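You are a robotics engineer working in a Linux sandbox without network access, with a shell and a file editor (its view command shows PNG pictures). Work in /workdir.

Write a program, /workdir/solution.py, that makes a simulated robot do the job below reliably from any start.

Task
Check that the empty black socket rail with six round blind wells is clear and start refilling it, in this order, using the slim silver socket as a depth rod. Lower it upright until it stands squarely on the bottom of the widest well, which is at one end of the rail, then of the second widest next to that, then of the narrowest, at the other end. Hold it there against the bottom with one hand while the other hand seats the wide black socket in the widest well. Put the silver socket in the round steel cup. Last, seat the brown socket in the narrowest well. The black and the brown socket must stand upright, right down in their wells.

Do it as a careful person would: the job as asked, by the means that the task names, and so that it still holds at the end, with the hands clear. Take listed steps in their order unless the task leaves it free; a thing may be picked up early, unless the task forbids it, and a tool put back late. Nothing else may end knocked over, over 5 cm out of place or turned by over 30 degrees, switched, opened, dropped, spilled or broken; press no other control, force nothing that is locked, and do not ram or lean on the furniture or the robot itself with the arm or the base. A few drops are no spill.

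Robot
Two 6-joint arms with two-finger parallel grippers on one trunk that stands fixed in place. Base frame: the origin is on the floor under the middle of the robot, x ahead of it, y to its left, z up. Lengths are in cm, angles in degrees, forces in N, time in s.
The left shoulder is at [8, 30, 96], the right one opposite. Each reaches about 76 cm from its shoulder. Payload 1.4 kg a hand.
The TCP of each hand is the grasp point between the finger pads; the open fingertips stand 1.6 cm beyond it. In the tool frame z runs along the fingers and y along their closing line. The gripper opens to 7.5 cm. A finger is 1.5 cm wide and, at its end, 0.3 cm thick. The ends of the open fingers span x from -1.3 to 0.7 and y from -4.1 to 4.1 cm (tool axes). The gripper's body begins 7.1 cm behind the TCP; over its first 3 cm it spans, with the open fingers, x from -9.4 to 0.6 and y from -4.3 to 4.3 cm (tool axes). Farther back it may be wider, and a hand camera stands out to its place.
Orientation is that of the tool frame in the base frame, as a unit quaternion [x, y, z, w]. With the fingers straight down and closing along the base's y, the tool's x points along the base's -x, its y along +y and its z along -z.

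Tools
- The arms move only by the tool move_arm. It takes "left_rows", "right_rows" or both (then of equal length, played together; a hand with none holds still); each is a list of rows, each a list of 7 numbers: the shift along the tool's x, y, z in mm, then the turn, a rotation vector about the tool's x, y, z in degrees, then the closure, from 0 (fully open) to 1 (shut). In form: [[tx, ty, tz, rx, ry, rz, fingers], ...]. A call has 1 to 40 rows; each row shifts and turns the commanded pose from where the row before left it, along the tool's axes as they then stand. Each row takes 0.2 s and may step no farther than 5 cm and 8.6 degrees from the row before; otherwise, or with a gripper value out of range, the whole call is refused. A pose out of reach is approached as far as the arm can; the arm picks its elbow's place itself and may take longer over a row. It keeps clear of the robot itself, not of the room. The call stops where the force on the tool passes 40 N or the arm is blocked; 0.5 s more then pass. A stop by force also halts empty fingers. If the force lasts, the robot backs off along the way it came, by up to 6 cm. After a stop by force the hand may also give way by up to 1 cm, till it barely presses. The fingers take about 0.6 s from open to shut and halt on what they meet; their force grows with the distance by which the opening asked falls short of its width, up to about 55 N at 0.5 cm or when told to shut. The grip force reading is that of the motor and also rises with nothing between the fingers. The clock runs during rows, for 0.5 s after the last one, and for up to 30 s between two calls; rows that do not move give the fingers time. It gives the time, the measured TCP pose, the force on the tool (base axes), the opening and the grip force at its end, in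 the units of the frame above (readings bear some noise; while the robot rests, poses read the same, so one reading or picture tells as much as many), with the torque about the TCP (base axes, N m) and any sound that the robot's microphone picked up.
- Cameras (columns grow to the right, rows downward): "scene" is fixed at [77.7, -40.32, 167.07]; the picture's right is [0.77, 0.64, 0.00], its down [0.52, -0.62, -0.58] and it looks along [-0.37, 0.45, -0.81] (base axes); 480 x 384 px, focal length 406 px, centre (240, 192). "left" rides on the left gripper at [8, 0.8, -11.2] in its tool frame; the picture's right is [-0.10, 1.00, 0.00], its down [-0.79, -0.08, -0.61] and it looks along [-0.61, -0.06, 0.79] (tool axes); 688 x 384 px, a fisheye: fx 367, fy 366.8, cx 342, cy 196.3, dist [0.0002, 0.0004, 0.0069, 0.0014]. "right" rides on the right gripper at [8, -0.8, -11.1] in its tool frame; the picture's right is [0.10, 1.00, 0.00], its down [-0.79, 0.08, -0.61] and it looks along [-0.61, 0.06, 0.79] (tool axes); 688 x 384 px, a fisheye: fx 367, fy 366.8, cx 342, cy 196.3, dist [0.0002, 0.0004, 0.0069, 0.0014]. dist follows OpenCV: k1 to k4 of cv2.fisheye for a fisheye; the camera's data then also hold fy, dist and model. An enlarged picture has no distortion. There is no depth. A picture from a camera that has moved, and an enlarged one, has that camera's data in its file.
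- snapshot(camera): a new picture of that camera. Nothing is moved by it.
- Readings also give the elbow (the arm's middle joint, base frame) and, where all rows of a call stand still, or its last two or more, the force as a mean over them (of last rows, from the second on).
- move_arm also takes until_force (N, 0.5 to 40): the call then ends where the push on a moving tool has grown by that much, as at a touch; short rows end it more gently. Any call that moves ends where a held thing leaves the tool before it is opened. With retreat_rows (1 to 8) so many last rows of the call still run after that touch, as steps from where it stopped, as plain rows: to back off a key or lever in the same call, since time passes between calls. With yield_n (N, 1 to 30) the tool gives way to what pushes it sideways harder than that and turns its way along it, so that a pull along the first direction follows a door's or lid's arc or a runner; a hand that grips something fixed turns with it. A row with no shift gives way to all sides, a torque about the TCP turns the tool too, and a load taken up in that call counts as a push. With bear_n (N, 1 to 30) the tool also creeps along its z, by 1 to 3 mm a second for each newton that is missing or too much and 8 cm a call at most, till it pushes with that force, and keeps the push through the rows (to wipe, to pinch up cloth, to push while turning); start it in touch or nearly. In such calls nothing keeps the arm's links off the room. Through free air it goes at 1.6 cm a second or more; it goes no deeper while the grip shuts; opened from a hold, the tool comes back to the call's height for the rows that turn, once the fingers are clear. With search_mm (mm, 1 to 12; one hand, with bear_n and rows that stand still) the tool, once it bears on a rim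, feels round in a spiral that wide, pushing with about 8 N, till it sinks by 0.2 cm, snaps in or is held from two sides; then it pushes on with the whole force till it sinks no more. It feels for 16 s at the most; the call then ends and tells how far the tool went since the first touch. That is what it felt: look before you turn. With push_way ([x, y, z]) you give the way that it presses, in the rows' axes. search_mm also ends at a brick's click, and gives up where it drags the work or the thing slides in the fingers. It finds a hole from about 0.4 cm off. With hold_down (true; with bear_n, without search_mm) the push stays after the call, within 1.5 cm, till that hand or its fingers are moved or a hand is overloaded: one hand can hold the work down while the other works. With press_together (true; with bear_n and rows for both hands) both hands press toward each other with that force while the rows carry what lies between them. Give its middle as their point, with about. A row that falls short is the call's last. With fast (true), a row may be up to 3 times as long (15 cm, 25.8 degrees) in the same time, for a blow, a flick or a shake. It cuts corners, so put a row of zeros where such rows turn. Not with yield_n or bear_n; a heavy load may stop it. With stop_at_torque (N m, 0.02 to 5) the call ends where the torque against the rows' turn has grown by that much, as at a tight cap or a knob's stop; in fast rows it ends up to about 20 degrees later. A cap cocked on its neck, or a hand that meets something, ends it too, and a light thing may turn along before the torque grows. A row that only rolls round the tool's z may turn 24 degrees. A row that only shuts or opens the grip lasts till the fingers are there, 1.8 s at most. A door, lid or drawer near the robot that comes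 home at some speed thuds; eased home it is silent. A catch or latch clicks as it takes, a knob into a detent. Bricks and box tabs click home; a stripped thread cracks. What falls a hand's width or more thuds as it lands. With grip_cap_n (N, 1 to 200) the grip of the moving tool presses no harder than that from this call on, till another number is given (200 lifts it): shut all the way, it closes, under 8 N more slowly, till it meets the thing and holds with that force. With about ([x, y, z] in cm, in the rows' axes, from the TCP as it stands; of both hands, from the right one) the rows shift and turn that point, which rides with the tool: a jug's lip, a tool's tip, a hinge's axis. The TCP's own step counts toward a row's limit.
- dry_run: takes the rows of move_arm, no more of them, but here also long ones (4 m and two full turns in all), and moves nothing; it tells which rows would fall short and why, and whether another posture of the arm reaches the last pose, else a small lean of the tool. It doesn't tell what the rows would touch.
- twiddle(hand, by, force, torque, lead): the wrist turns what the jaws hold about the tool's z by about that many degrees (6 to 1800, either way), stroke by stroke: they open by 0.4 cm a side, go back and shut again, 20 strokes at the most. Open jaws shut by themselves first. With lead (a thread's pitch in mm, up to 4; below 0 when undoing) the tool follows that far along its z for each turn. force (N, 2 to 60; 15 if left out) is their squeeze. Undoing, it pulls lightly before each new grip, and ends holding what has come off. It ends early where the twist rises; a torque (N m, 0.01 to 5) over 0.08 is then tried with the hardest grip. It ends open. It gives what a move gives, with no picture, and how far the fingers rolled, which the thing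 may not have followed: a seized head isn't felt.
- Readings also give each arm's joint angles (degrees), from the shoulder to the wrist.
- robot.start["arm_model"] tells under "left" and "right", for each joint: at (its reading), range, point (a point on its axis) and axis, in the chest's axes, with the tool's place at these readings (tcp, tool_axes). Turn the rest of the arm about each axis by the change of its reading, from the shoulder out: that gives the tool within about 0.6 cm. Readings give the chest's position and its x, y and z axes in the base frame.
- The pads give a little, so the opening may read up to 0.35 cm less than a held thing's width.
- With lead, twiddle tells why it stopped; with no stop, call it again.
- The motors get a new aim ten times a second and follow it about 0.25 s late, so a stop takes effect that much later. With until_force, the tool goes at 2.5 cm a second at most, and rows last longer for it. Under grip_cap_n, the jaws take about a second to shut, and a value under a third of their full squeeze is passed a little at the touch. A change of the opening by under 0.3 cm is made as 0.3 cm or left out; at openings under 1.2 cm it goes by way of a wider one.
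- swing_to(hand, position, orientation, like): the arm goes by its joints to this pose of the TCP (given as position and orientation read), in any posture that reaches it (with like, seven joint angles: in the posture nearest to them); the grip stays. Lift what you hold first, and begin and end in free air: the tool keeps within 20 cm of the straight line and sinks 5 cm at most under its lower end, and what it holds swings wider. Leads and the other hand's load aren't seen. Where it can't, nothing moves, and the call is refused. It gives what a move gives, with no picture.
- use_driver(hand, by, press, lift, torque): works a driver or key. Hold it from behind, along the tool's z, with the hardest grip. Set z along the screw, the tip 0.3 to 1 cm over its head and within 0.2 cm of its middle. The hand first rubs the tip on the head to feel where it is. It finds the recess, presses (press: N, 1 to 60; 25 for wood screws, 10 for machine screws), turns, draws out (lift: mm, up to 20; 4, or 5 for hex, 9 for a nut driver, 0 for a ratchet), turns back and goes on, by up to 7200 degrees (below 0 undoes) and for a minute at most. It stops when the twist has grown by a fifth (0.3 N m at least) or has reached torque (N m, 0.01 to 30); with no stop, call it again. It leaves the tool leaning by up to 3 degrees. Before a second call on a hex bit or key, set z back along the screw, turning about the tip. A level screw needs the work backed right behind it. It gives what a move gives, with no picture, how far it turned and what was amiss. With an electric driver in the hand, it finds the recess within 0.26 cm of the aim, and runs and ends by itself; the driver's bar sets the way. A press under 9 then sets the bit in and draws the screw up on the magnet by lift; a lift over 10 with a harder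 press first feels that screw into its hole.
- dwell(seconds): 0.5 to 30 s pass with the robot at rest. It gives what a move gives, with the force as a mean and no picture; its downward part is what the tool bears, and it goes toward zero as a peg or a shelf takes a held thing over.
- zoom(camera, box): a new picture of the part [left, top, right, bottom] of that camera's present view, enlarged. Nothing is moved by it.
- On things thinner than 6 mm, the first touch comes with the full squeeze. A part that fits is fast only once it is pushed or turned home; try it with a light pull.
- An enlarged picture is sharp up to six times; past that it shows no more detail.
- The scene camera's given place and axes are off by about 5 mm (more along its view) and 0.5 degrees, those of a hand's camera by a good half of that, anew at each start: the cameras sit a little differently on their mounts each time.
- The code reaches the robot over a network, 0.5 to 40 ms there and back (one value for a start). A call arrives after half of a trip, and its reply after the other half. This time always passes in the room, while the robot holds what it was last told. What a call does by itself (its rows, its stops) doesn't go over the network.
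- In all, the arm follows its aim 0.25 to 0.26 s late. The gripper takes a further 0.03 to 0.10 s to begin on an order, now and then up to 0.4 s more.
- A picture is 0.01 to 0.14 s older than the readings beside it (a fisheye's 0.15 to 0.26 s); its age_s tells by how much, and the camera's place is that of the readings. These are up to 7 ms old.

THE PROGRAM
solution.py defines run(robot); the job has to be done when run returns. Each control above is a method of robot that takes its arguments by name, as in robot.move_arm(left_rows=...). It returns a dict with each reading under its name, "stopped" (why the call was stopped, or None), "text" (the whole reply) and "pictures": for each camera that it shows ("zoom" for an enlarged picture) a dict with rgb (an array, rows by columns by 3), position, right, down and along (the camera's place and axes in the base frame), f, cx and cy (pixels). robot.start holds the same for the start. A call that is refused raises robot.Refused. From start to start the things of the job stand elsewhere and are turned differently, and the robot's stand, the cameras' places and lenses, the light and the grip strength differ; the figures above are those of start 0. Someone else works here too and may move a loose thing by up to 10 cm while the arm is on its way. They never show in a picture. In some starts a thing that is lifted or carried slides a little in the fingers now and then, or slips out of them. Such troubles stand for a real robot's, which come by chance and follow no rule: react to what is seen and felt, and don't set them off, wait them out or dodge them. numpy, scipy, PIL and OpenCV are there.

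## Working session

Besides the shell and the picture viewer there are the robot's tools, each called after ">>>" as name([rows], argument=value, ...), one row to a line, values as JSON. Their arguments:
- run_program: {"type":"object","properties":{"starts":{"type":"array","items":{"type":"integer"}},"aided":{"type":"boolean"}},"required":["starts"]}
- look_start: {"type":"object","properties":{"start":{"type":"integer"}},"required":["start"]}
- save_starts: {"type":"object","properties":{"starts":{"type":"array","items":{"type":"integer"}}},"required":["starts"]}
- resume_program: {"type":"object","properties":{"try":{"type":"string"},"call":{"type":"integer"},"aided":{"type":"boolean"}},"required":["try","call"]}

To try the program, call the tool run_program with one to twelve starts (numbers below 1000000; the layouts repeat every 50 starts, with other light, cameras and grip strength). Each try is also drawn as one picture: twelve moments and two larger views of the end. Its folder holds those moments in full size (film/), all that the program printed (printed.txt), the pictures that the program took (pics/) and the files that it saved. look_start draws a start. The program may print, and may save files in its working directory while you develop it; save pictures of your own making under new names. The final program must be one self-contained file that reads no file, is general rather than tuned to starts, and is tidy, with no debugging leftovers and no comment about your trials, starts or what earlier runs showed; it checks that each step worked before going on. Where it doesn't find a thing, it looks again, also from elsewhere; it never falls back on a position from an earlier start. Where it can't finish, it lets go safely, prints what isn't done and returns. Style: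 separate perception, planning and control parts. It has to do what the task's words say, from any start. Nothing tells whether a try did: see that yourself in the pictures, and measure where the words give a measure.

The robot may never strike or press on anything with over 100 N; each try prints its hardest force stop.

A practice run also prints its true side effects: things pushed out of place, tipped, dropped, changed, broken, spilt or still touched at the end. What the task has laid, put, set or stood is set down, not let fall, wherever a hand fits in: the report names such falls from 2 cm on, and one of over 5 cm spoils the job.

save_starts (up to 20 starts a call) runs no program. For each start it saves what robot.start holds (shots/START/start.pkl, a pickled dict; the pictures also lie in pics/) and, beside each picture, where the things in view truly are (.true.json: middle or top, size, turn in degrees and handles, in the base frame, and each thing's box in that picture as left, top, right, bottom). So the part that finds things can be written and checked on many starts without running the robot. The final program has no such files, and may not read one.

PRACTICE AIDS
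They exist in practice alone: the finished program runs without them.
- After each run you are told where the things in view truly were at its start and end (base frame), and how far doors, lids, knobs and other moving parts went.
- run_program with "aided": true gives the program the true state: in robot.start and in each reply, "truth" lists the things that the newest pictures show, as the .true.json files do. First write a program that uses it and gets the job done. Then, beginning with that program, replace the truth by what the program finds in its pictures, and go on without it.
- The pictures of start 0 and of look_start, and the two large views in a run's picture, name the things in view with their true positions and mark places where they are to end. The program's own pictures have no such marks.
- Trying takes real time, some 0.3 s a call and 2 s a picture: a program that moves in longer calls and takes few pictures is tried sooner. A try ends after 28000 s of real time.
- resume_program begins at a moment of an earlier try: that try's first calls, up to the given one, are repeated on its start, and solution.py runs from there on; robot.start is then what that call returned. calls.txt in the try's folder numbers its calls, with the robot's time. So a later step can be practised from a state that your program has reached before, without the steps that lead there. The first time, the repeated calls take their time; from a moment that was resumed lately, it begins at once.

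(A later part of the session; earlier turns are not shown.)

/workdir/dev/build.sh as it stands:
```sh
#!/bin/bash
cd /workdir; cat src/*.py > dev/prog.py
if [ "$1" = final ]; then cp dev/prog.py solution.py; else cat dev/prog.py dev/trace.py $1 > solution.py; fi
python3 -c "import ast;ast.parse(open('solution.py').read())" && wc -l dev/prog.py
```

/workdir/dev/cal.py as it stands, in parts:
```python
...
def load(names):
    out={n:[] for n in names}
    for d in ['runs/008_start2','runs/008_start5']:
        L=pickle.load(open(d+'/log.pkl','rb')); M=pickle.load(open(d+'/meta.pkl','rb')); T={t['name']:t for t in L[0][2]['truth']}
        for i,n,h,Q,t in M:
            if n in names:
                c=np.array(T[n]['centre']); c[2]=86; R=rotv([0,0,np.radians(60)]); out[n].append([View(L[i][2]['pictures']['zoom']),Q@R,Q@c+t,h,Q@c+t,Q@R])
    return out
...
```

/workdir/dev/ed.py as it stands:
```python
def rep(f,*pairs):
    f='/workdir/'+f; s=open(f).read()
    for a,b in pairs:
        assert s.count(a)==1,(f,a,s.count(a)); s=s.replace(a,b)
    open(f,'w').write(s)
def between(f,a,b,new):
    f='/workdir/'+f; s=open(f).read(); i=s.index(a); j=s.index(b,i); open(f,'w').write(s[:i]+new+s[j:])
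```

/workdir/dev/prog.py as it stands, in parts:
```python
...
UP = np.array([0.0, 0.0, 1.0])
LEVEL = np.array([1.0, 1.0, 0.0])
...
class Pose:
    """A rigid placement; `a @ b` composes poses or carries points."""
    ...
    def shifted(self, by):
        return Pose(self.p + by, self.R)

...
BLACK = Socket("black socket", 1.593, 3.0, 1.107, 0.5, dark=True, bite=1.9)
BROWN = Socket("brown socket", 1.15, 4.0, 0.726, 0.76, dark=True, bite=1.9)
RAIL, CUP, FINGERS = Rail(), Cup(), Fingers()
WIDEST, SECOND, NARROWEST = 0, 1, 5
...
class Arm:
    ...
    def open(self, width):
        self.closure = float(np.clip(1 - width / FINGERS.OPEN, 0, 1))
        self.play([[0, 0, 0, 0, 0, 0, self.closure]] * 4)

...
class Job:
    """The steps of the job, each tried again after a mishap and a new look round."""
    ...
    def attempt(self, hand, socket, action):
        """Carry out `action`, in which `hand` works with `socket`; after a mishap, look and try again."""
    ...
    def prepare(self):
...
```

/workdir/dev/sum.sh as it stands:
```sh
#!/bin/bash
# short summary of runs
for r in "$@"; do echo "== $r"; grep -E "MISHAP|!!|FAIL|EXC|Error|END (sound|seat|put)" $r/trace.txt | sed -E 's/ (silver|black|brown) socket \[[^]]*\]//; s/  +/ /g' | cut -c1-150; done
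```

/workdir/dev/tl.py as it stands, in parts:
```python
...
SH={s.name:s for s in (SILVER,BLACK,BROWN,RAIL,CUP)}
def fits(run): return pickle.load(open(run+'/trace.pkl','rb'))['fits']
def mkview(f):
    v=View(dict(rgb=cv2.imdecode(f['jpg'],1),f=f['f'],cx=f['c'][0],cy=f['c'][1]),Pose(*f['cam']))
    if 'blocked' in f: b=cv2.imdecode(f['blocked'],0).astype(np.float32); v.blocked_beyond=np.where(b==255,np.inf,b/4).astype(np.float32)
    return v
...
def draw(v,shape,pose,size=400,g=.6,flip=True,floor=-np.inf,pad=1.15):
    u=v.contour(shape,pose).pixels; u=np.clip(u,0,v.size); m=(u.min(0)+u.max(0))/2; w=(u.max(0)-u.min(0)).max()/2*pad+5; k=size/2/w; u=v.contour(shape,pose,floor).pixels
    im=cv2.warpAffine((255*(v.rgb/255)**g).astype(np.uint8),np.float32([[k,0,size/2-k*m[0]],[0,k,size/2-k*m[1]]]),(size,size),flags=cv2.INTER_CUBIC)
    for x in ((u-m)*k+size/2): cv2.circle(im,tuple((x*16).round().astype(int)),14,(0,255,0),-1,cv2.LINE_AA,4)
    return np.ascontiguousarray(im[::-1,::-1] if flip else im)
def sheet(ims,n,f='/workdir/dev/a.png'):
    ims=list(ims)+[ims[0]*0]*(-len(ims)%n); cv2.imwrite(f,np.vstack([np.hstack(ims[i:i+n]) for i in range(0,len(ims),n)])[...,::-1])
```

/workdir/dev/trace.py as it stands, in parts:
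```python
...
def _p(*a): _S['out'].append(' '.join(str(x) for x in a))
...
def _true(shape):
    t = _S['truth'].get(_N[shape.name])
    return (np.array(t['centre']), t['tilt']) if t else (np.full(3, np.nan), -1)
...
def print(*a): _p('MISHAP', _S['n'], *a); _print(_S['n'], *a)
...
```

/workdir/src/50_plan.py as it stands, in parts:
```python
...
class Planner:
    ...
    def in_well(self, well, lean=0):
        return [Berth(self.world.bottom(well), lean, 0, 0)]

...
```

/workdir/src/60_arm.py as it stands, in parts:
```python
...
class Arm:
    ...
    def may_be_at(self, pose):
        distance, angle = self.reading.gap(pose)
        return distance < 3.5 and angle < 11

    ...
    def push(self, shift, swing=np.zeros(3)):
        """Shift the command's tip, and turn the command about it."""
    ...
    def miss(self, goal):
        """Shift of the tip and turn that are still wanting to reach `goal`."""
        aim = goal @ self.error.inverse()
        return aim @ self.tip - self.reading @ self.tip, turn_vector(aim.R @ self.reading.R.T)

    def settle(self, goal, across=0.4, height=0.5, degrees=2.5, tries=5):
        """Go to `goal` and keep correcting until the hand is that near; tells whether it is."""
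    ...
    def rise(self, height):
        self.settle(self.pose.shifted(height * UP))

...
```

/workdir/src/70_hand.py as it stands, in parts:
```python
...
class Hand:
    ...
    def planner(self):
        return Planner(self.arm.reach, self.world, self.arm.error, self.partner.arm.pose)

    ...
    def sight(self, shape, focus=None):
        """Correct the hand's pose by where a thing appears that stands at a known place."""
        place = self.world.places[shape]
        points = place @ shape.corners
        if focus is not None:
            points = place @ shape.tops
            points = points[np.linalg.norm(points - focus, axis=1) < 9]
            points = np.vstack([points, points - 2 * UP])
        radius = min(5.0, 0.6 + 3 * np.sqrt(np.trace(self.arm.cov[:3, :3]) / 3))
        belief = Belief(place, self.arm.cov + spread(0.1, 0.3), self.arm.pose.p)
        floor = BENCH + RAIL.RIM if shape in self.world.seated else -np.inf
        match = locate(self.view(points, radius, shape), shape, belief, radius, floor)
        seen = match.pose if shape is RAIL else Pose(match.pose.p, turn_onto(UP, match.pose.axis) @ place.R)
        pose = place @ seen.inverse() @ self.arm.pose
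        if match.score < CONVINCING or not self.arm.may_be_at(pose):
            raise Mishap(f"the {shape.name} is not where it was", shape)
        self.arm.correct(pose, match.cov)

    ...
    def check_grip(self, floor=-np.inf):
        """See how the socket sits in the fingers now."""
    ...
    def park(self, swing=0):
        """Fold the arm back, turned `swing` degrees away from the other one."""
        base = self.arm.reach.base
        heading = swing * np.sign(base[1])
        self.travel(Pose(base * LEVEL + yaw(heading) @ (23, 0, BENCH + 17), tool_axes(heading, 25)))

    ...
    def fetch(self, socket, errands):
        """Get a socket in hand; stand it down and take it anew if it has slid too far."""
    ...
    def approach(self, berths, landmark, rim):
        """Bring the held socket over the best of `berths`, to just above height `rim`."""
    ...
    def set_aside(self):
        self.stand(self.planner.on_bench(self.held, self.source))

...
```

View /workdir/dev/a.png

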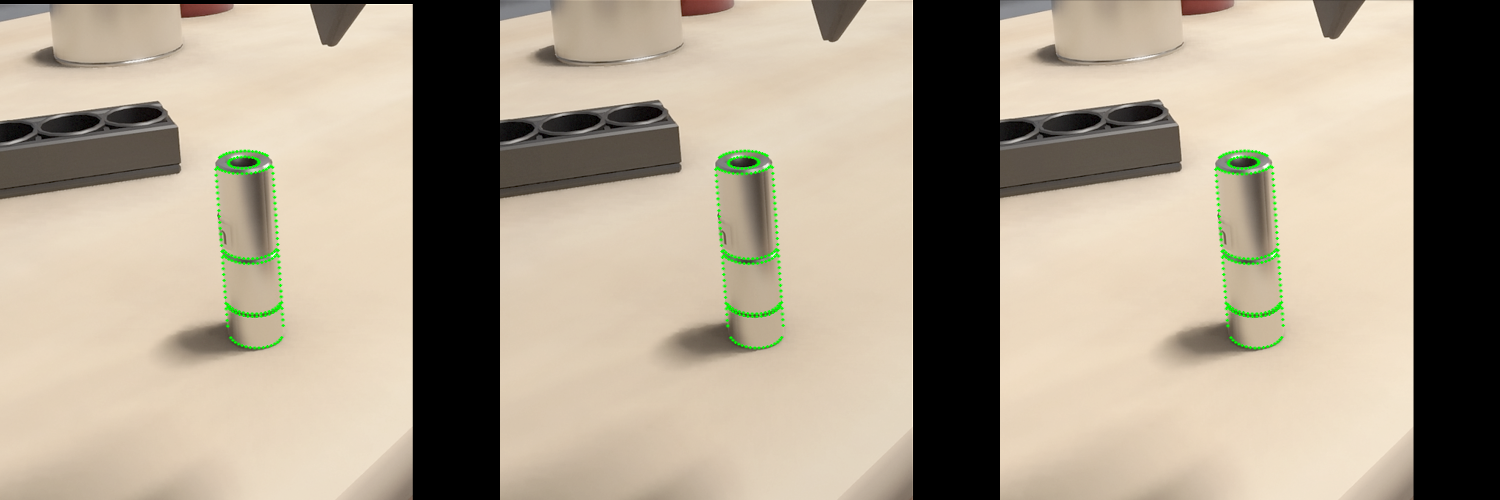

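```bash
cd /workdir && cat > dev/errs.py <<'E'
import re,sys,glob,numpy as np
np.set_printoptions(suppress=True,precision=1,linewidth=200)
rows=[]
for r in sys.argv[1:]:
    for side in 'lr':
        E=[]
        for l in open(r+'/trace.txt'):
            m=re.search(r'sight %s .* err \[(.*?)\] \[(.*?)\]'%side,l)
            if m and 'FAIL' not in l: E.append(np.r_[np.array(m[1].split(),float),np.array(m[2].split(),float)])
        if E:
            E=np.array(E); k=np.linalg.norm(E[:,:3],axis=1).argmax(); rows.append((np.linalg.norm(E[k,:3]),np.linalg.norm(E[:,3:],axis=1).max(),r[5:],side,E[k]))
a=np.array([r[0] for r in rows]); b=np.array([r[1] for r in rows]); print(len(a),np.percentile(a,[50,75,90,95,100]),np.percentile(b,[50,75,90,95,100]))
for r in sorted(rows,key=lambda r:-r[0])[:8]: print('%.1f %.1f'%r[:2],*r[2:])
for r in sorted(rows,key=lambda r:-r[1])[:6]: print('%.1f %.1f'%r[:2],*r[2:])
E
python3 dev/errs.py runs/01[6-9]_* runs/020_*; bash dev/sum.sh runs/020_start* | grep -v "END put" | sed -E 's/silver \[.*//' | tr '\n' ' ' | sed 's/==/\n/g; s/END //g; s/t=[0-9.]*//g' | cut -c1-330
```

```text
84 [1.4 1.8 2.3 2.6 3.6] [ 3.9  5.4  6.5  7.7 10.1]
3.6 10.1 017_start13 l [ 1.3 -1.4 -3.  -1.9  1.7  1.9]
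3.3 8.2 019_start23 l [-0.8  2.8 -1.4  3.3  4.3 -5. ]
3.2 7.8 017_start8 l [ 1.4  1.6 -2.4 -1.1  6.9  0.5]
2.6 10.1 019_start28 l [-2.2  0.9  1.2  0.1 -4.   1.2]
2.6 6.7 020_start51 l [ 1.9  0.5 -1.8  1.1  5.  -1.6]
2.6 5.4 019_start24 r [ 2.  -0.8 -1.4  1.   3.  -0.6]
2.4 5.9 018_start18 l [ 1.9  0.1 -1.5  0.   5.   1.2]
2.4 4.6 019_start23 r [-1.1  2.   0.8  0.8 -2.1  1.8]
3.6 10.1 017_start13 l [ 1.3 -1.4 -3.  -1.9  1.7  1.9]
2.6 10.1 019_start28 l [-2.2  0.9  1.2  0.1 -4.   1.2]
1.1 9.2 017_start3 r [ 0.8  0.8  0.   4.6 -1.4  7.7]
3.3 8.2 019_start23 l [-0.8  2.8 -1.4  3.3  4.3 -5. ]
3.2 7.8 017_start8 l [ 1.4  1.6 -2.4 -1.1  6.9  0.5]
1.8 7.0 019_start29 l [ 0.5  0.6 -1.7 -3.1  4.2  4.4]

 runs/020_start33  59 sound left  0 rel [ 8.03 -0.1 0.4 ]   85 sound left  0 rel [ 4.22 -0.11 0.4 ]  162 sound right  1 rel [-8.22 -0.36 0.4 ]  208 seat left  0 rel [7.84 0.16 0.4 ]   !! 254 stopped in row 4 (right hand): the held thing left the tool; the commanded pose is now the measured one   254 settle r 1 calls EXC [-0.13 -
 runs/020_start34  64 sound left  0 rel [ 7.94 -0.15 0.4 ]   98 sound left  0 rel [ 4.28 -0.42 0.4 ]  177 sound right  1 rel [-8.01 -0.12 0.4 ]  222 seat left  0 rel [7.88 0.16 0.4 ]  297 seat right  0 rel [-8.61 0.11 0.4 ]  
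 runs/020_start35  68 sound left  1 rel [ 8.16 -0.14 0.4 ]   98 sound left  0 rel [ 4.32 -0.28 0.4 ]  172 sound right  0 rel [-8.46 -0.15 0.4 ]  222 seat left  0 rel [ 8.21 -0.22 0.4 ]  308 seat right  0 rel [-8.32 -0.19 0.4 ]  
 runs/020_start36  57 sound left  0 rel [ 8.25 -0.09 0.4 ]   87 sound left  0 rel [ 4.45 -0.32 0.4 ]  168 sound right  1 rel [-8.37 -0.1 0.4 ]  269 seat left  0 rel [ 7.89 -0.06 0.4 ]  355 seat right  0 rel [-8.55 -0.05 0.4 ]  
 runs/020_start37  71 sound left  1 rel [ 8.11 -0.05 0.4 ]  106 sound left  1 rel [ 4.28 -0.42 0.4 ]  186 sound right  1 rel [-8.22 -0.36 0.4 ]  251 seat left  0 rel [ 7.96 -0.24 0.4 ]  336 seat right  0 rel [-8.52 0.01 0.4 ]  
 runs/020_start38  62 sound left  0 rel [ 8.11 -0.05 0.4 ]   93 sound left  0 rel [ 4.28 -0.42 0.4 ]  173 sound right  0 rel [-8.29 -0.05 0.4 ]  218 seat left  0 rel [ 8.16 -0.14 0.4 ]   255 sight r brown sc 0.03 sh 1.00 ppc 87 tipz 93.71 d [0. 0. 0.] [0. 0. 0.] err [-0.92 0.42 0.41] [-1.7 -2.7 -3.5] FAIL 255 take right  0 rel [
 runs/020_start39  64 sound left  0 rel [ 8.26 -0.31 0.4 ]   92 sound left  1 rel [ 4.27 -0.19 0.4 ]  166 sound right  0 rel [-8.32 -0.19 0.4 ]  221 seat left  0 rel [8.06 0.04 0.4 ]  310 seat right  0 rel [-8.44 0.21 0.4 ]  
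 runs/020_start51  60 sound left  0 rel [ 8.13 -0.27 0.4 ]   89 sound left  0 rel [ 4.32 -0.28 0.4 ]  171 sound right  0 rel [-8.19 -0.22 0.4 ]  327 seat left  0 rel [ 7.98 -0.01 0.4 ]  400 seat right  0 rel [-8.56 0.02 0.4 ]  
 runs/020_start54  62 sound left  1 rel [ 8.18 -0.36 0.4 ]  142 sound left  1 rel [ 4.59 -0.35 0.4 ]  222 sound right  2 rel [-8.44 0.21 0.4 ]  313 seat left  0 rel [8.16 0.01 0.4 ]  401 seat right  0 rel [-8.44 0.06 0.4 ]  
 runs/020_start57  64 sound left  0 rel [ 8.2 -0. 0.4]   94 sound left  1 rel [ 4.38 -0.59 0.4 ]  173 sound right  1 rel [-8.15 -0.09 0.4 ]  232 seat left  0 rel [ 8.16 -0.14 0.4 ]  324 seat right  0 rel [-8.37 -0.1 0.4 ]  
 runs/020_start58  21 sight l silver sc 0.87 sh 1.00 ppc 48 tipz 98.14 d [0. 0. 0.] [0. 0. 0.] err [0. 0. 0.] [0. 0. 0.] FAIL  21 take left  0 rel [-9.35 14. 0. ]  MISHAP 21 Mishap: the silver socket is not where it was.  36 sight l silver sc 0.86 sh 1.00 ppc 48 tipz 98.15 d [0. 0. 0.] [0. 0. 0.] err [0. 0. 0.] [0. 0. 0.] FAIL  
 runs/020_start67  72 sound left  0 rel [ 7.94 -0.15 0.4 ]  102 sound left  1 rel [ 4.28 -0.42 0.4 ]  182 sound right  0 rel [-8.26 -0.5 0.4 ]   187 sight l black sc 0.03 sh 1.00 ppc 91 tipz 92.75 d [0. 0. 0.] [0. 0. 0.] err [-0.06 0.93 -0.53] [1.6 1.4 0.2] FAIL 187 take left  0 rel [-8.26 -0.5 0.4 ]  MISHAP 187 Mishap: the blac
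```

```bash
cd /workdir && show(){ echo "== $1"; awk -v a=$2 -v b=$3 '($1>=a && $1<=b)||$1=="MISHAP"||$1=="!!"' runs/$1/trace.txt | grep -E "sink|END|settle|MISHAP|!!|find.*(brown)" | cut -c1-140; }; show 020_start51 171 327; show 020_start54 62 313; show 020_start36 168 269;  awk '$1>=246 && $1<=280' runs/020_start33/trace.txt | cut -c1-170
```

```text
== 020_start51
171 END sound right t=196.2 silver socket [ 59.1 -12.2  88.9] 0 rel [-8.19 -0.22  0.4 ] silver [-8.19 -0.22  0.4 ] 0 
191 END take left t=217.2 black socket [65.6 13.5 89.4] 1 rel [17.32  7.    1.9 ] silver [-8.19 -0.22  0.4 ] 0 
  204 settle l 5 calls True [-0.03 -0.01 -0.03] 1.2
  210 settle l 4 calls True [-0.02  0.06 -0.33] 0.3
  223 sink l 6 calls load [-0.13 -0.06 -1.21] miss [-0.15  0.04 -1.7 ] 0.7
  237 settle l 5 calls False [-0.06  0.09 -0.52] 0.8
  246 sink l 7 calls load [-0.54  0.42 -1.02] miss [-0.28  0.18 -1.71] 1.4
  256 settle l 5 calls True [ 0.01 -0.05  0.  ] 0.2
  265 sink l 7 calls load [-1.12  0.48 -1.  ] miss [-0.2   0.19 -1.68] 1.7
  285 sink l 7 calls load [ 0.13 -0.26 -1.05] miss [-0.29  0.13 -2.04] 1.3
  299 sink l 7 calls load [-0.94  0.45 -1.28] miss [-0.08  0.   -1.65] 1.0
  303 settle l 4 calls True [-0.13  0.01  0.12] 0.2
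  318 sink l 11 calls load [0. 0. 0.] miss [-0.08  0.03 -0.71] 0.1
  321 sink l 3 calls load [-0.48  0.26 -0.66] miss [-0.17  0.11 -0.51] 1.1
327 END seat left t=348.5 black socket [67.1  1.9 87.9] 0 rel [ 7.98 -0.01  0.4 ] silver [-8.24 -0.14  0.4 ] 0 
== 020_start54
 62 END sound left t=71.1 silver socket [67.4  1.9 88.9] 1 rel [ 8.18 -0.36  0.4 ] silver [ 8.18 -0.36  0.4 ] 1 
   85 sink l 13 calls load [-0.49  0.33 -1.01] miss [-0.23  0.12  0.11] 0.9
 91 END stand left t=107.7 silver socket [48.8 -0.3 88.5] 0 rel [-3.03 14.65  0.  ] silver [-3.03 14.65  0.  ] 0 
110 END take left t=124.5 silver socket [48.7 -0.4 90.9] 0 rel [-3.17 14.68  2.4 ] silver [-3.17 14.68  2.4 ] 0 
  119 settle l 4 calls True [-0.18  0.11 -0.45] 0.3
  133 sink l 9 calls load [0. 0. 0.] miss [ 0.03 -0.02 -1.09] 0.2
  138 sink l 5 calls load [-0.33  0.19 -0.94] miss [-0.35  0.16  0.06] 1.1
142 END sound left t=157.7 silver socket [65.6 -1.2 88.9] 1 rel [ 4.59 -0.35  0.4 ] silver [ 4.59 -0.35  0.4 ] 1 
  146 settle l 4 calls True [-0.11  0.07  0.03] 0.2
  154 settle l 4 calls True [-0.06  0.09 -0.17] 0.8
  165 sink l 10 calls load [-0.44  0.31 -1.  ] miss [-0.2   0.09  0.11] 0.8
171 END stand left t=193.9 silver socket [46.1 -3.6 88.5] 0 rel [-7.24 15.34  0.  ] silver [-7.24 15.34  0.  ] 0 
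193 END take right t=220.6 silver socket [46.2 -3.6 90.5] 0 rel [-7.19 15.25  2.  ] silver [-7.19 15.25  2.  ] 0 
  210 sink r 3 calls load [0. 0. 0.] miss [ 0.06 -0.04 -1.16] 0.7
  218 sink r 8 calls load [-0.91 -0.36 -1.88] miss [0.06 0.07 0.07] 0.4
222 END sound right t=249.5 silver socket [ 58.6 -12.2  88.9] 2 rel [-8.44  0.21  0.4 ] silver [-8.44  0.21  0.4 ] 2 
242 END take left t=270.4 black socket [54.9 10.  89.5] 1 rel [ 8.94 14.51  2.  ] silver [-8.52  0.16  0.4 ] 2 
  262 settle l 5 calls False [-0.08  0.   -0.3 ] 0.1
  269 settle l 5 calls False [-0.07  0.06  0.07] 0.2
  283 sink l 12 calls load [-1.07  0.47 -1.01] miss [-0.39  0.16 -1.64] 1.9
  291 settle l 5 calls False [ 0.02  0.04 -0.5 ] 0.9
  302 sink l 9 calls load [0. 0. 0.] miss [ 0.02  0.04 -1.12] 0.2
  305 sink l 3 calls load [-0.29  0.22 -0.65] miss [-0.4   0.18 -0.59] 1.3
313 END seat left t=340.9 black socket [67.4  1.9 87.9] 0 rel [8.16 0.01 0.4 ] silver [-8.49  0.15  0.4 ] 2 
== 020_start36
168 END sound right t=183.4 silver socket [58.9  7.7 88.9] 1 rel [-8.37 -0.1   0.4 ] silver [-8.37 -0.1   0.4 ] 1 
187 END take left t=201.3 black socket [49.5 22.2 89.5] 0 rel [-0.51 15.29  2.  ] silver [-8.46 -0.15  0.4 ] 1 
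  202 sink l 14 calls load [-0.6   0.08 -0.91] miss [-0.42  0.14 -0.07] 1.3
208 END stand left t=222.9 black socket [50.1 22.  87.5] 0 rel [-0.39 14.67  0.  ] silver [-8.46 -0.15  0.4 ] 0 
229 END take left t=241.8 black socket [50.2 22.  89.7] 0 rel [-0.34 14.59  2.2 ] silver [-8.51 -0.06  0.4 ] 0 
  246 settle l 5 calls False [-0.12  0.01 -0.23] 0.2
  259 sink l 8 calls load [0. 0. 0.] miss [ 0.12 -0.02 -0.7 ] 0.1
  263 sink l 4 calls load [-0.13  0.04 -0.6 ] miss [-0.   -0.11 -0.36] 0.2
269 END seat left t=279.4 black socket [66.9 21.8 87.9] 0 rel [ 7.89 -0.06  0.4 ] silver [-8.46 -0.15  0.4 ] 0 
  247 sight r brown  sc 0.52 sh 1.00 ppc  97 tipz 88.86 d [ 0.01 -0.01 -0.  ] [0.  0.1 0. ] err [-0.08 -1.06 -0.72] [ 1.9  3.4 -2.4] 
  248 sight r brown  sc 0.51 sh 1.00 ppc 104 tipz 88.87 d [-0.01 -0.01  0.01] [ 0.   0.1 -0. ] err [-0.09 -1.07 -0.71] [ 1.8  3.4 -2.4] 
  252 grip  r brown  sc 0.55/0.56 mer 0.42/0.42 sh 0.76 w 2.14 foot [1.14 0.03 3.83] d [-0.05 -0.01  0.05] 1.1 lean 1.0 true 0 est-true [ 0.19 -0.03  0.1 ]
253 END take right t=268.1 brown socket [39.7 -5.3 89.9] 0 rel [-11.27   8.86   1.9 ] silver [-10.38 -20.     0.3 ] 0 
  253 ramp [4.24 4.43]
  254 settle r 1 calls EXC [-0.13 -0.1  -0.2 ] 0.5
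254 END seat right t=269.6 brown socket [40.2 -5.3 88. ] 0 rel [-11.02   8.43   0.  ] silver [-10.38 -20.     0.3 ] 0 EXC
  267 find socket rail [52.7  -0.61 86.  ] true [53.1 -0.2 87.1] sc 0.85 sh 1.00 next 0.61
  267 find steel cup [ 64.29 -19.7   86.  ] true [ 64.9 -19.2  88.5] sc 0.64 sh 1.00 next 0.23
  267 find brown socket None true [40.2 -5.3 88. ] sc 0.50 sh 1.00 next 0.32
  270 find brown socket [40.46 -4.62 86.  ] true [40.2 -5.3 88. ] sc 0.64 sh 1.00 next 0.33
  272 sight r brown  sc 0.52 sh 1.00 ppc  46 tipz 97.71 d [ 0.5   0.56 -0.21] [-1.8  0.4  0. ] err [ 0.45 -0.1  -0.61] [ 2.2  3.5 -1.9] 
  276 sight r brown  sc 0.54 sh 1.00 ppc  77 tipz 93.59 d [-0.04  0.08 -0.1 ] [-0.1 -0.1 -0. ] err [ 0.42  0.   -0.71] [ 2.3  3.5 -2. ] 
  278 sight r brown  sc 0.53 sh 1.00 ppc  89 tipz 91.52 d [ 0.04 -0.02 -0.01] [0.2 0.1 0. ] err [ 0.46 -0.01 -0.72] [ 2.1  3.5 -1.9] 
```

```bash
cd /workdir && awk '($1>=208 && $1<=321)' runs/020_start51/trace.txt | grep -v settle | sed -E 's/mer [^ ]* //; s/ err .*//' | cut -c1-170; cat > dev/v1.py <<'E'
from tl import *
ims=[]
F=fits('runs/020_start51')
for n in (217,239,258):
    f=[f for f in F if f['kind']=='sight' and f['n']<=n][-1]; v=mkview(f); ims.append(draw(v,SH[f['shape']],Pose(*f['pose']),size=500,floor=f['floor'],pad=1.0))
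F=fits('runs/020_start33')
for n in (248,252,272):
    f=[f for f in F if f['n']==n][0]; v=mkview(f); ims.append(draw(v,SH[f['shape']],Pose(*f['pose']),size=500,floor=f['floor']))
sheet(ims,3)
E
python3 dev/v1.py
```

```text
  211 grip  l black  sc 0.77/0.79 sh 0.64 w 3.1 foot [ 1.3 -0.   2.3] d [-0.  0.  0.] 0.1 lean 0.3 true 1 est-true [-0.1   0.04  0.06]
  212 sight l socket sc 0.62 sh 0.65 ppc  43 tipz 89.43 d [-0.05 -0.07 -0.03] [-0.   0.2  0.1]
  216 grip  l black  sc 0.70/0.72 sh 0.64 w 3.1 foot [ 1.3  -0.    2.31] d [-0.01  0.    0.  ] 0.1 lean 0.1 true 1 est-true [-0.16  0.08  0.02]
  217 sight l socket sc 0.62 sh 0.58 ppc  45 tipz 88.90 d [-0.01 -0.1  -0.03] [ 0.2 -0.3 -0.1]
  223 sink l 6 calls load [-0.13 -0.06 -1.21] miss [-0.15  0.04 -1.7 ] 0.7
  228 grip  l black  sc 0.79/0.80 sh 0.65 w 3.1 foot [ 1.3 -0.   2.3] d [ 0.01  0.   -0.01] 0.1 lean 0.2 true 1 est-true [-0.11 -0.22 -0.  ]
  229 sight l socket sc 0.64 sh 0.60 ppc  42 tipz 88.95 d [ 0.09  0.14 -0.05] [-0.5 -0.3  0. ]
  231 grip  l black  sc 0.72/0.74 sh 0.64 w 3.1 foot [ 1.3 -0.   2.3] d [-0.    0.    0.01] 0.1 lean 0.7 true 1 est-true [-0.01 -0.17 -0.05]
  232 sight l socket sc 0.62 sh 0.56 ppc  47 tipz 88.87 d [0.1  0.13 0.01] [-0.1 -0.   0.2]
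  238 grip  l black  sc 0.78/0.78 sh 0.64 w 3.1 foot [ 1.3 -0.   2.3] d [ 0. -0. -0.] 0.0 lean 0.8 true 1 est-true [-0.   -0.06 -0.14]
  239 sight l socket sc 0.65 sh 0.65 ppc  43 tipz 89.80 d [-0.04  0.06  0.15] [ 0.4  0.4 -0.1]
  246 sink l 7 calls load [-0.54  0.42 -1.02] miss [-0.28  0.18 -1.71] 1.4
  250 grip  l black  sc 0.78/0.80 sh 0.64 w 3.1 foot [1.3 0.  2.3] d [-0.  0. -0.] 0.0 lean 0.7 true 2 est-true [0.26 0.11 0.04]
  251 sight l socket sc 0.62 sh 0.64 ppc  42 tipz 89.00 d [-0.14 -0.08 -0.13] [-0.1  0.3 -0.2]
  257 grip  l black  sc 0.77/0.79 sh 0.64 w 3.1 foot [1.3 0.  2.3] d [-0.  0. -0.] 0.0 lean 0.2 true 1 est-true [ 0.16  0.02 -0.07]
  258 sight l socket sc 0.62 sh 0.64 ppc  44 tipz 89.15 d [ 0.01 -0.03  0.02] [ 0.   0.1 -0.1]
  265 sink l 7 calls load [-1.12  0.48 -1.  ] miss [-0.2   0.19 -1.68] 1.7
  272 grip  l black  sc 0.72/0.72 sh 0.65 w 3.1 foot [1.3 0.  2.3] d [ 0.  0. -0.] 0.2 lean 0.5 true 1 est-true [-0.11 -0.01  0.08]
  273 sight l socket sc 0.62 sh 0.61 ppc  41 tipz 88.84 d [ 0.09 -0.04 -0.14] [ 0.   0.  -0.4]
  277 grip  l black  sc 0.77/0.80 sh 0.64 w 3.1 foot [1.3 0.  2.3] d [ 0. -0.  0.] 0.1 lean 0.3 true 1 est-true [ 0.03 -0.04 -0.11]
  278 sight l socket sc 0.61 sh 0.63 ppc  45 tipz 89.33 d [0.05 0.   0.04] [ 0.   0.1 -0.1]
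  285 sink l 7 calls load [ 0.13 -0.26 -1.05] miss [-0.29  0.13 -2.04] 1.3
  291 grip  l black  sc 0.78/0.79 sh 0.64 w 3.1 foot [1.3 0.  2.3] d [-0.  0.  0.] 0.1 lean 0.4 true 1 est-true [ 0.02  0.   -0.2 ]
  292 sight l socket sc 0.61 sh 0.64 ppc  41 tipz 89.01 d [-0.01 -0.01  0.11] [ 0.1 -0.1 -0.1]
  299 sink l 7 calls load [-0.94  0.45 -1.28] miss [-0.08  0.   -1.65] 1.0
  306 grip  l black  sc 0.77/0.80 sh 0.64 w 3.1 foot [1.3 0.  2.3] d [-0.  0.  0.] 0.0 lean 0.3 true 1 est-true [ 0.07 -0.09  0.12]
  307 sight l socket sc 0.62 sh 0.64 ppc  41 tipz 89.09 d [-0.06  0.09 -0.14] [-0.4 -0.6 -0. ]
  318 sink l 11 calls load [0. 0. 0.] miss [-0.08  0.03 -0.71] 0.1
  321 sink l 3 calls load [-0.48  0.26 -0.66] miss [-0.17  0.11 -0.51] 1.1
```

View /workdir/dev/a.png

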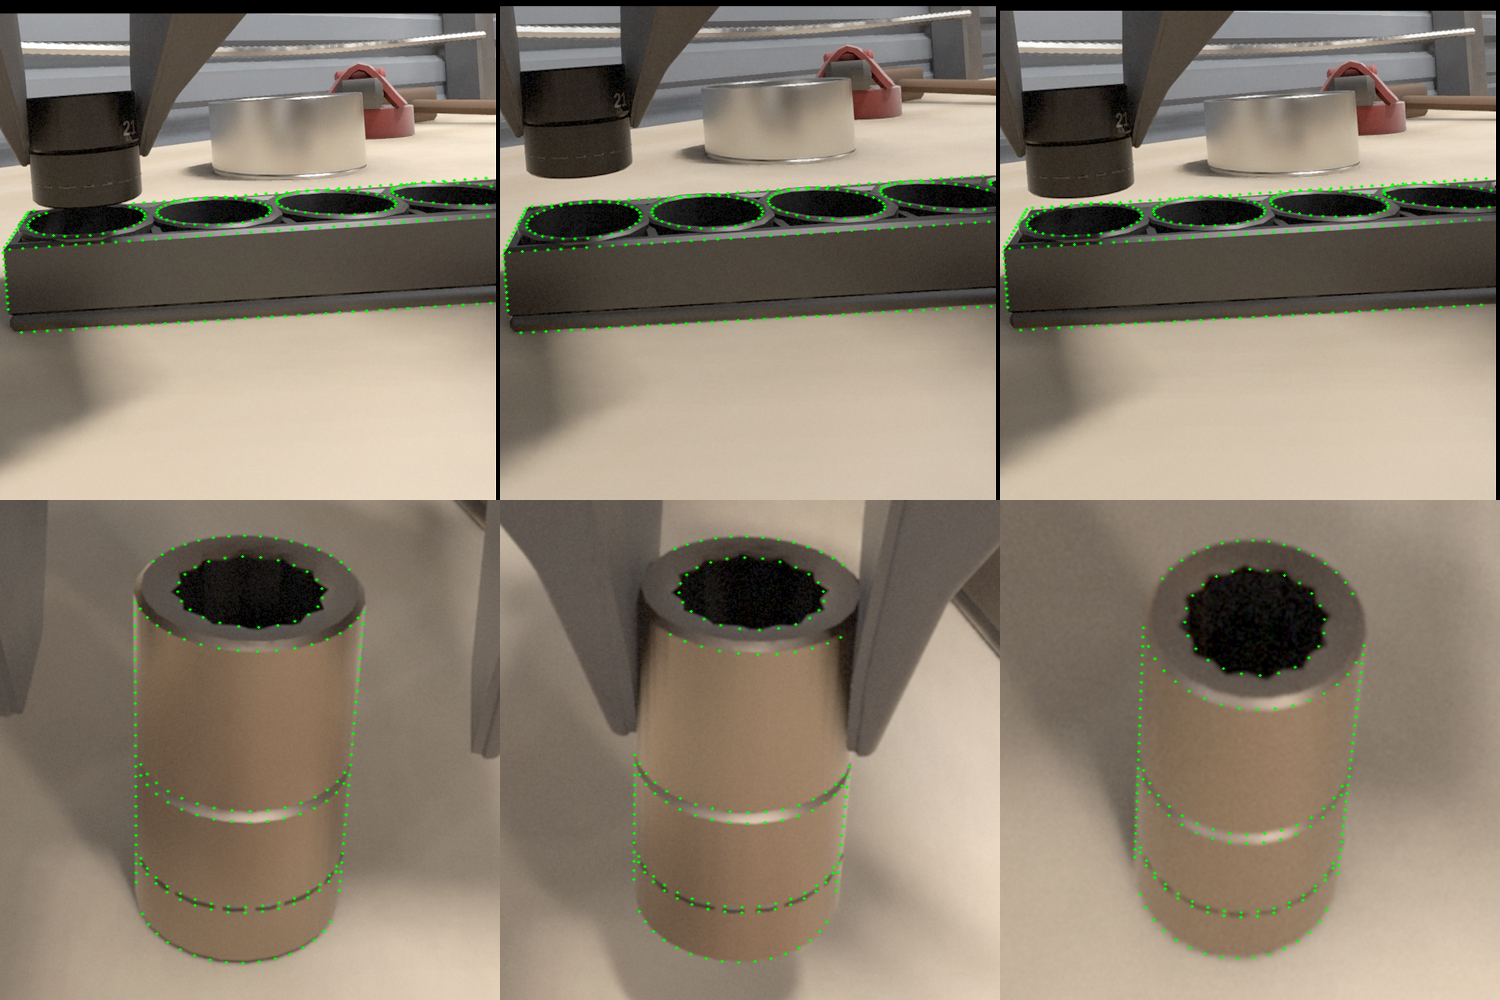

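```bash
cd /workdir && cat > /tmp/e.py <<'E'
import sys; sys.path.insert(0,'/workdir/dev')
from ed import *
rep('src/60_arm.py',("distance < 3.5 and angle < 11","distance < 6 and angle < 14"))
rep('src/70_hand.py',("radius = min(5.0, 0.6","radius = min(6.5, 0.6"))
E
python3 /tmp/e.py; cat > dev/x20.py <<'E'

def _sink2(self, goal, press, touch, lowest, gain):
    outward = self.reach.outward(goal.p)
    shift, swing = self.miss(goal); log = []
    while -shift[2] > lowest and -self.load[2] < press + 1.3 * (-shift[2] > touch + 0.45):
        step = np.r_[0.8 * shift * LEVEL - self.STEP * UP, 0.5 * swing]
        if self.load[2] and -shift[2] < touch + 0.1:
            step = step * (gain, gain, 1, gain, gain, gain)
        self.push(step[:3], step[3:])
        before, (shift, swing) = shift[2], self.miss(goal)
        step[2] += max(0, shift[2] - before)
        self.load = self.load + step if step[2] < -0.55 * self.STEP else np.zeros(6)
        log.append((-shift @ outward, -shift[2] - touch))
    return -shift[2], log
def _trial(self, well, goal, berth, nudge, gain):
    socket = self.held
    room = RAIL.WELLS[well][1] - socket.radius
    outward = self.arm.reach.outward(berth.foot); depth = RAIL.RIM - RAIL.FLOOR
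    for _ in range(3):
        above = goal(RAIL.RIM + 0.9).shifted(nudge * outward)
        self.arm.settle(above, across=max(0.07, 0.35 * room), height=0.45, degrees=1.3)
        self.check_grip()
        self.sight(RAIL, berth.foot)
        shift, swing = self.arm.miss(goal(RAIL.RIM + 0.9).shifted(nudge * outward))
        if np.hypot(*shift[:2]) < max(0.12, 0.5 * room) and np.degrees(np.linalg.norm(swing)) < 2:
            break
    r0 = _true(RAIL)[0]
    z, log = _sink2(self.arm, goal(RAIL.FLOOR).shifted(nudge * outward), 1.0 if gain == 1 else 1.3, depth, depth - 0.6, gain)
    self.arm.rise(2.0)
    _p('TRIAL', socket.name[:5], nudge, gain, int(z < depth - 0.6), ' '.join(f'{a + nudge:.2f}/{b:.2f}' for a, b in log))
def _run(robot):
    job = Job(robot); job.prepare()
    for hand, socket, well in ((job.filler, BLACK, WIDEST), (job.holder, BROWN, NARROWEST)):
        def action():
            hand.fetch(socket, [hand.planner.in_well(well)])
            hand.approach(hand.planner.in_well(well), RAIL, RAIL.RIM)
        job.attempt(hand, socket, action)
        berth, goal = hand.approach(hand.planner.in_well(well), RAIL, RAIL.RIM)
        for rep in range(2 if socket is BLACK else 1):
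            for nudge in (0.1, 0, -0.1, -0.2, -0.3):
                for gain in (1, 0):
                    _trial(hand, well, goal, berth, nudge, gain)
                    hand.arm.settle(goal(RAIL.RIM + 2.2), across=0.25)
        hand.set_aside(); hand.park()
E
dev/build.sh dev/x20.py
```

```text
1389 dev/prog.py
```

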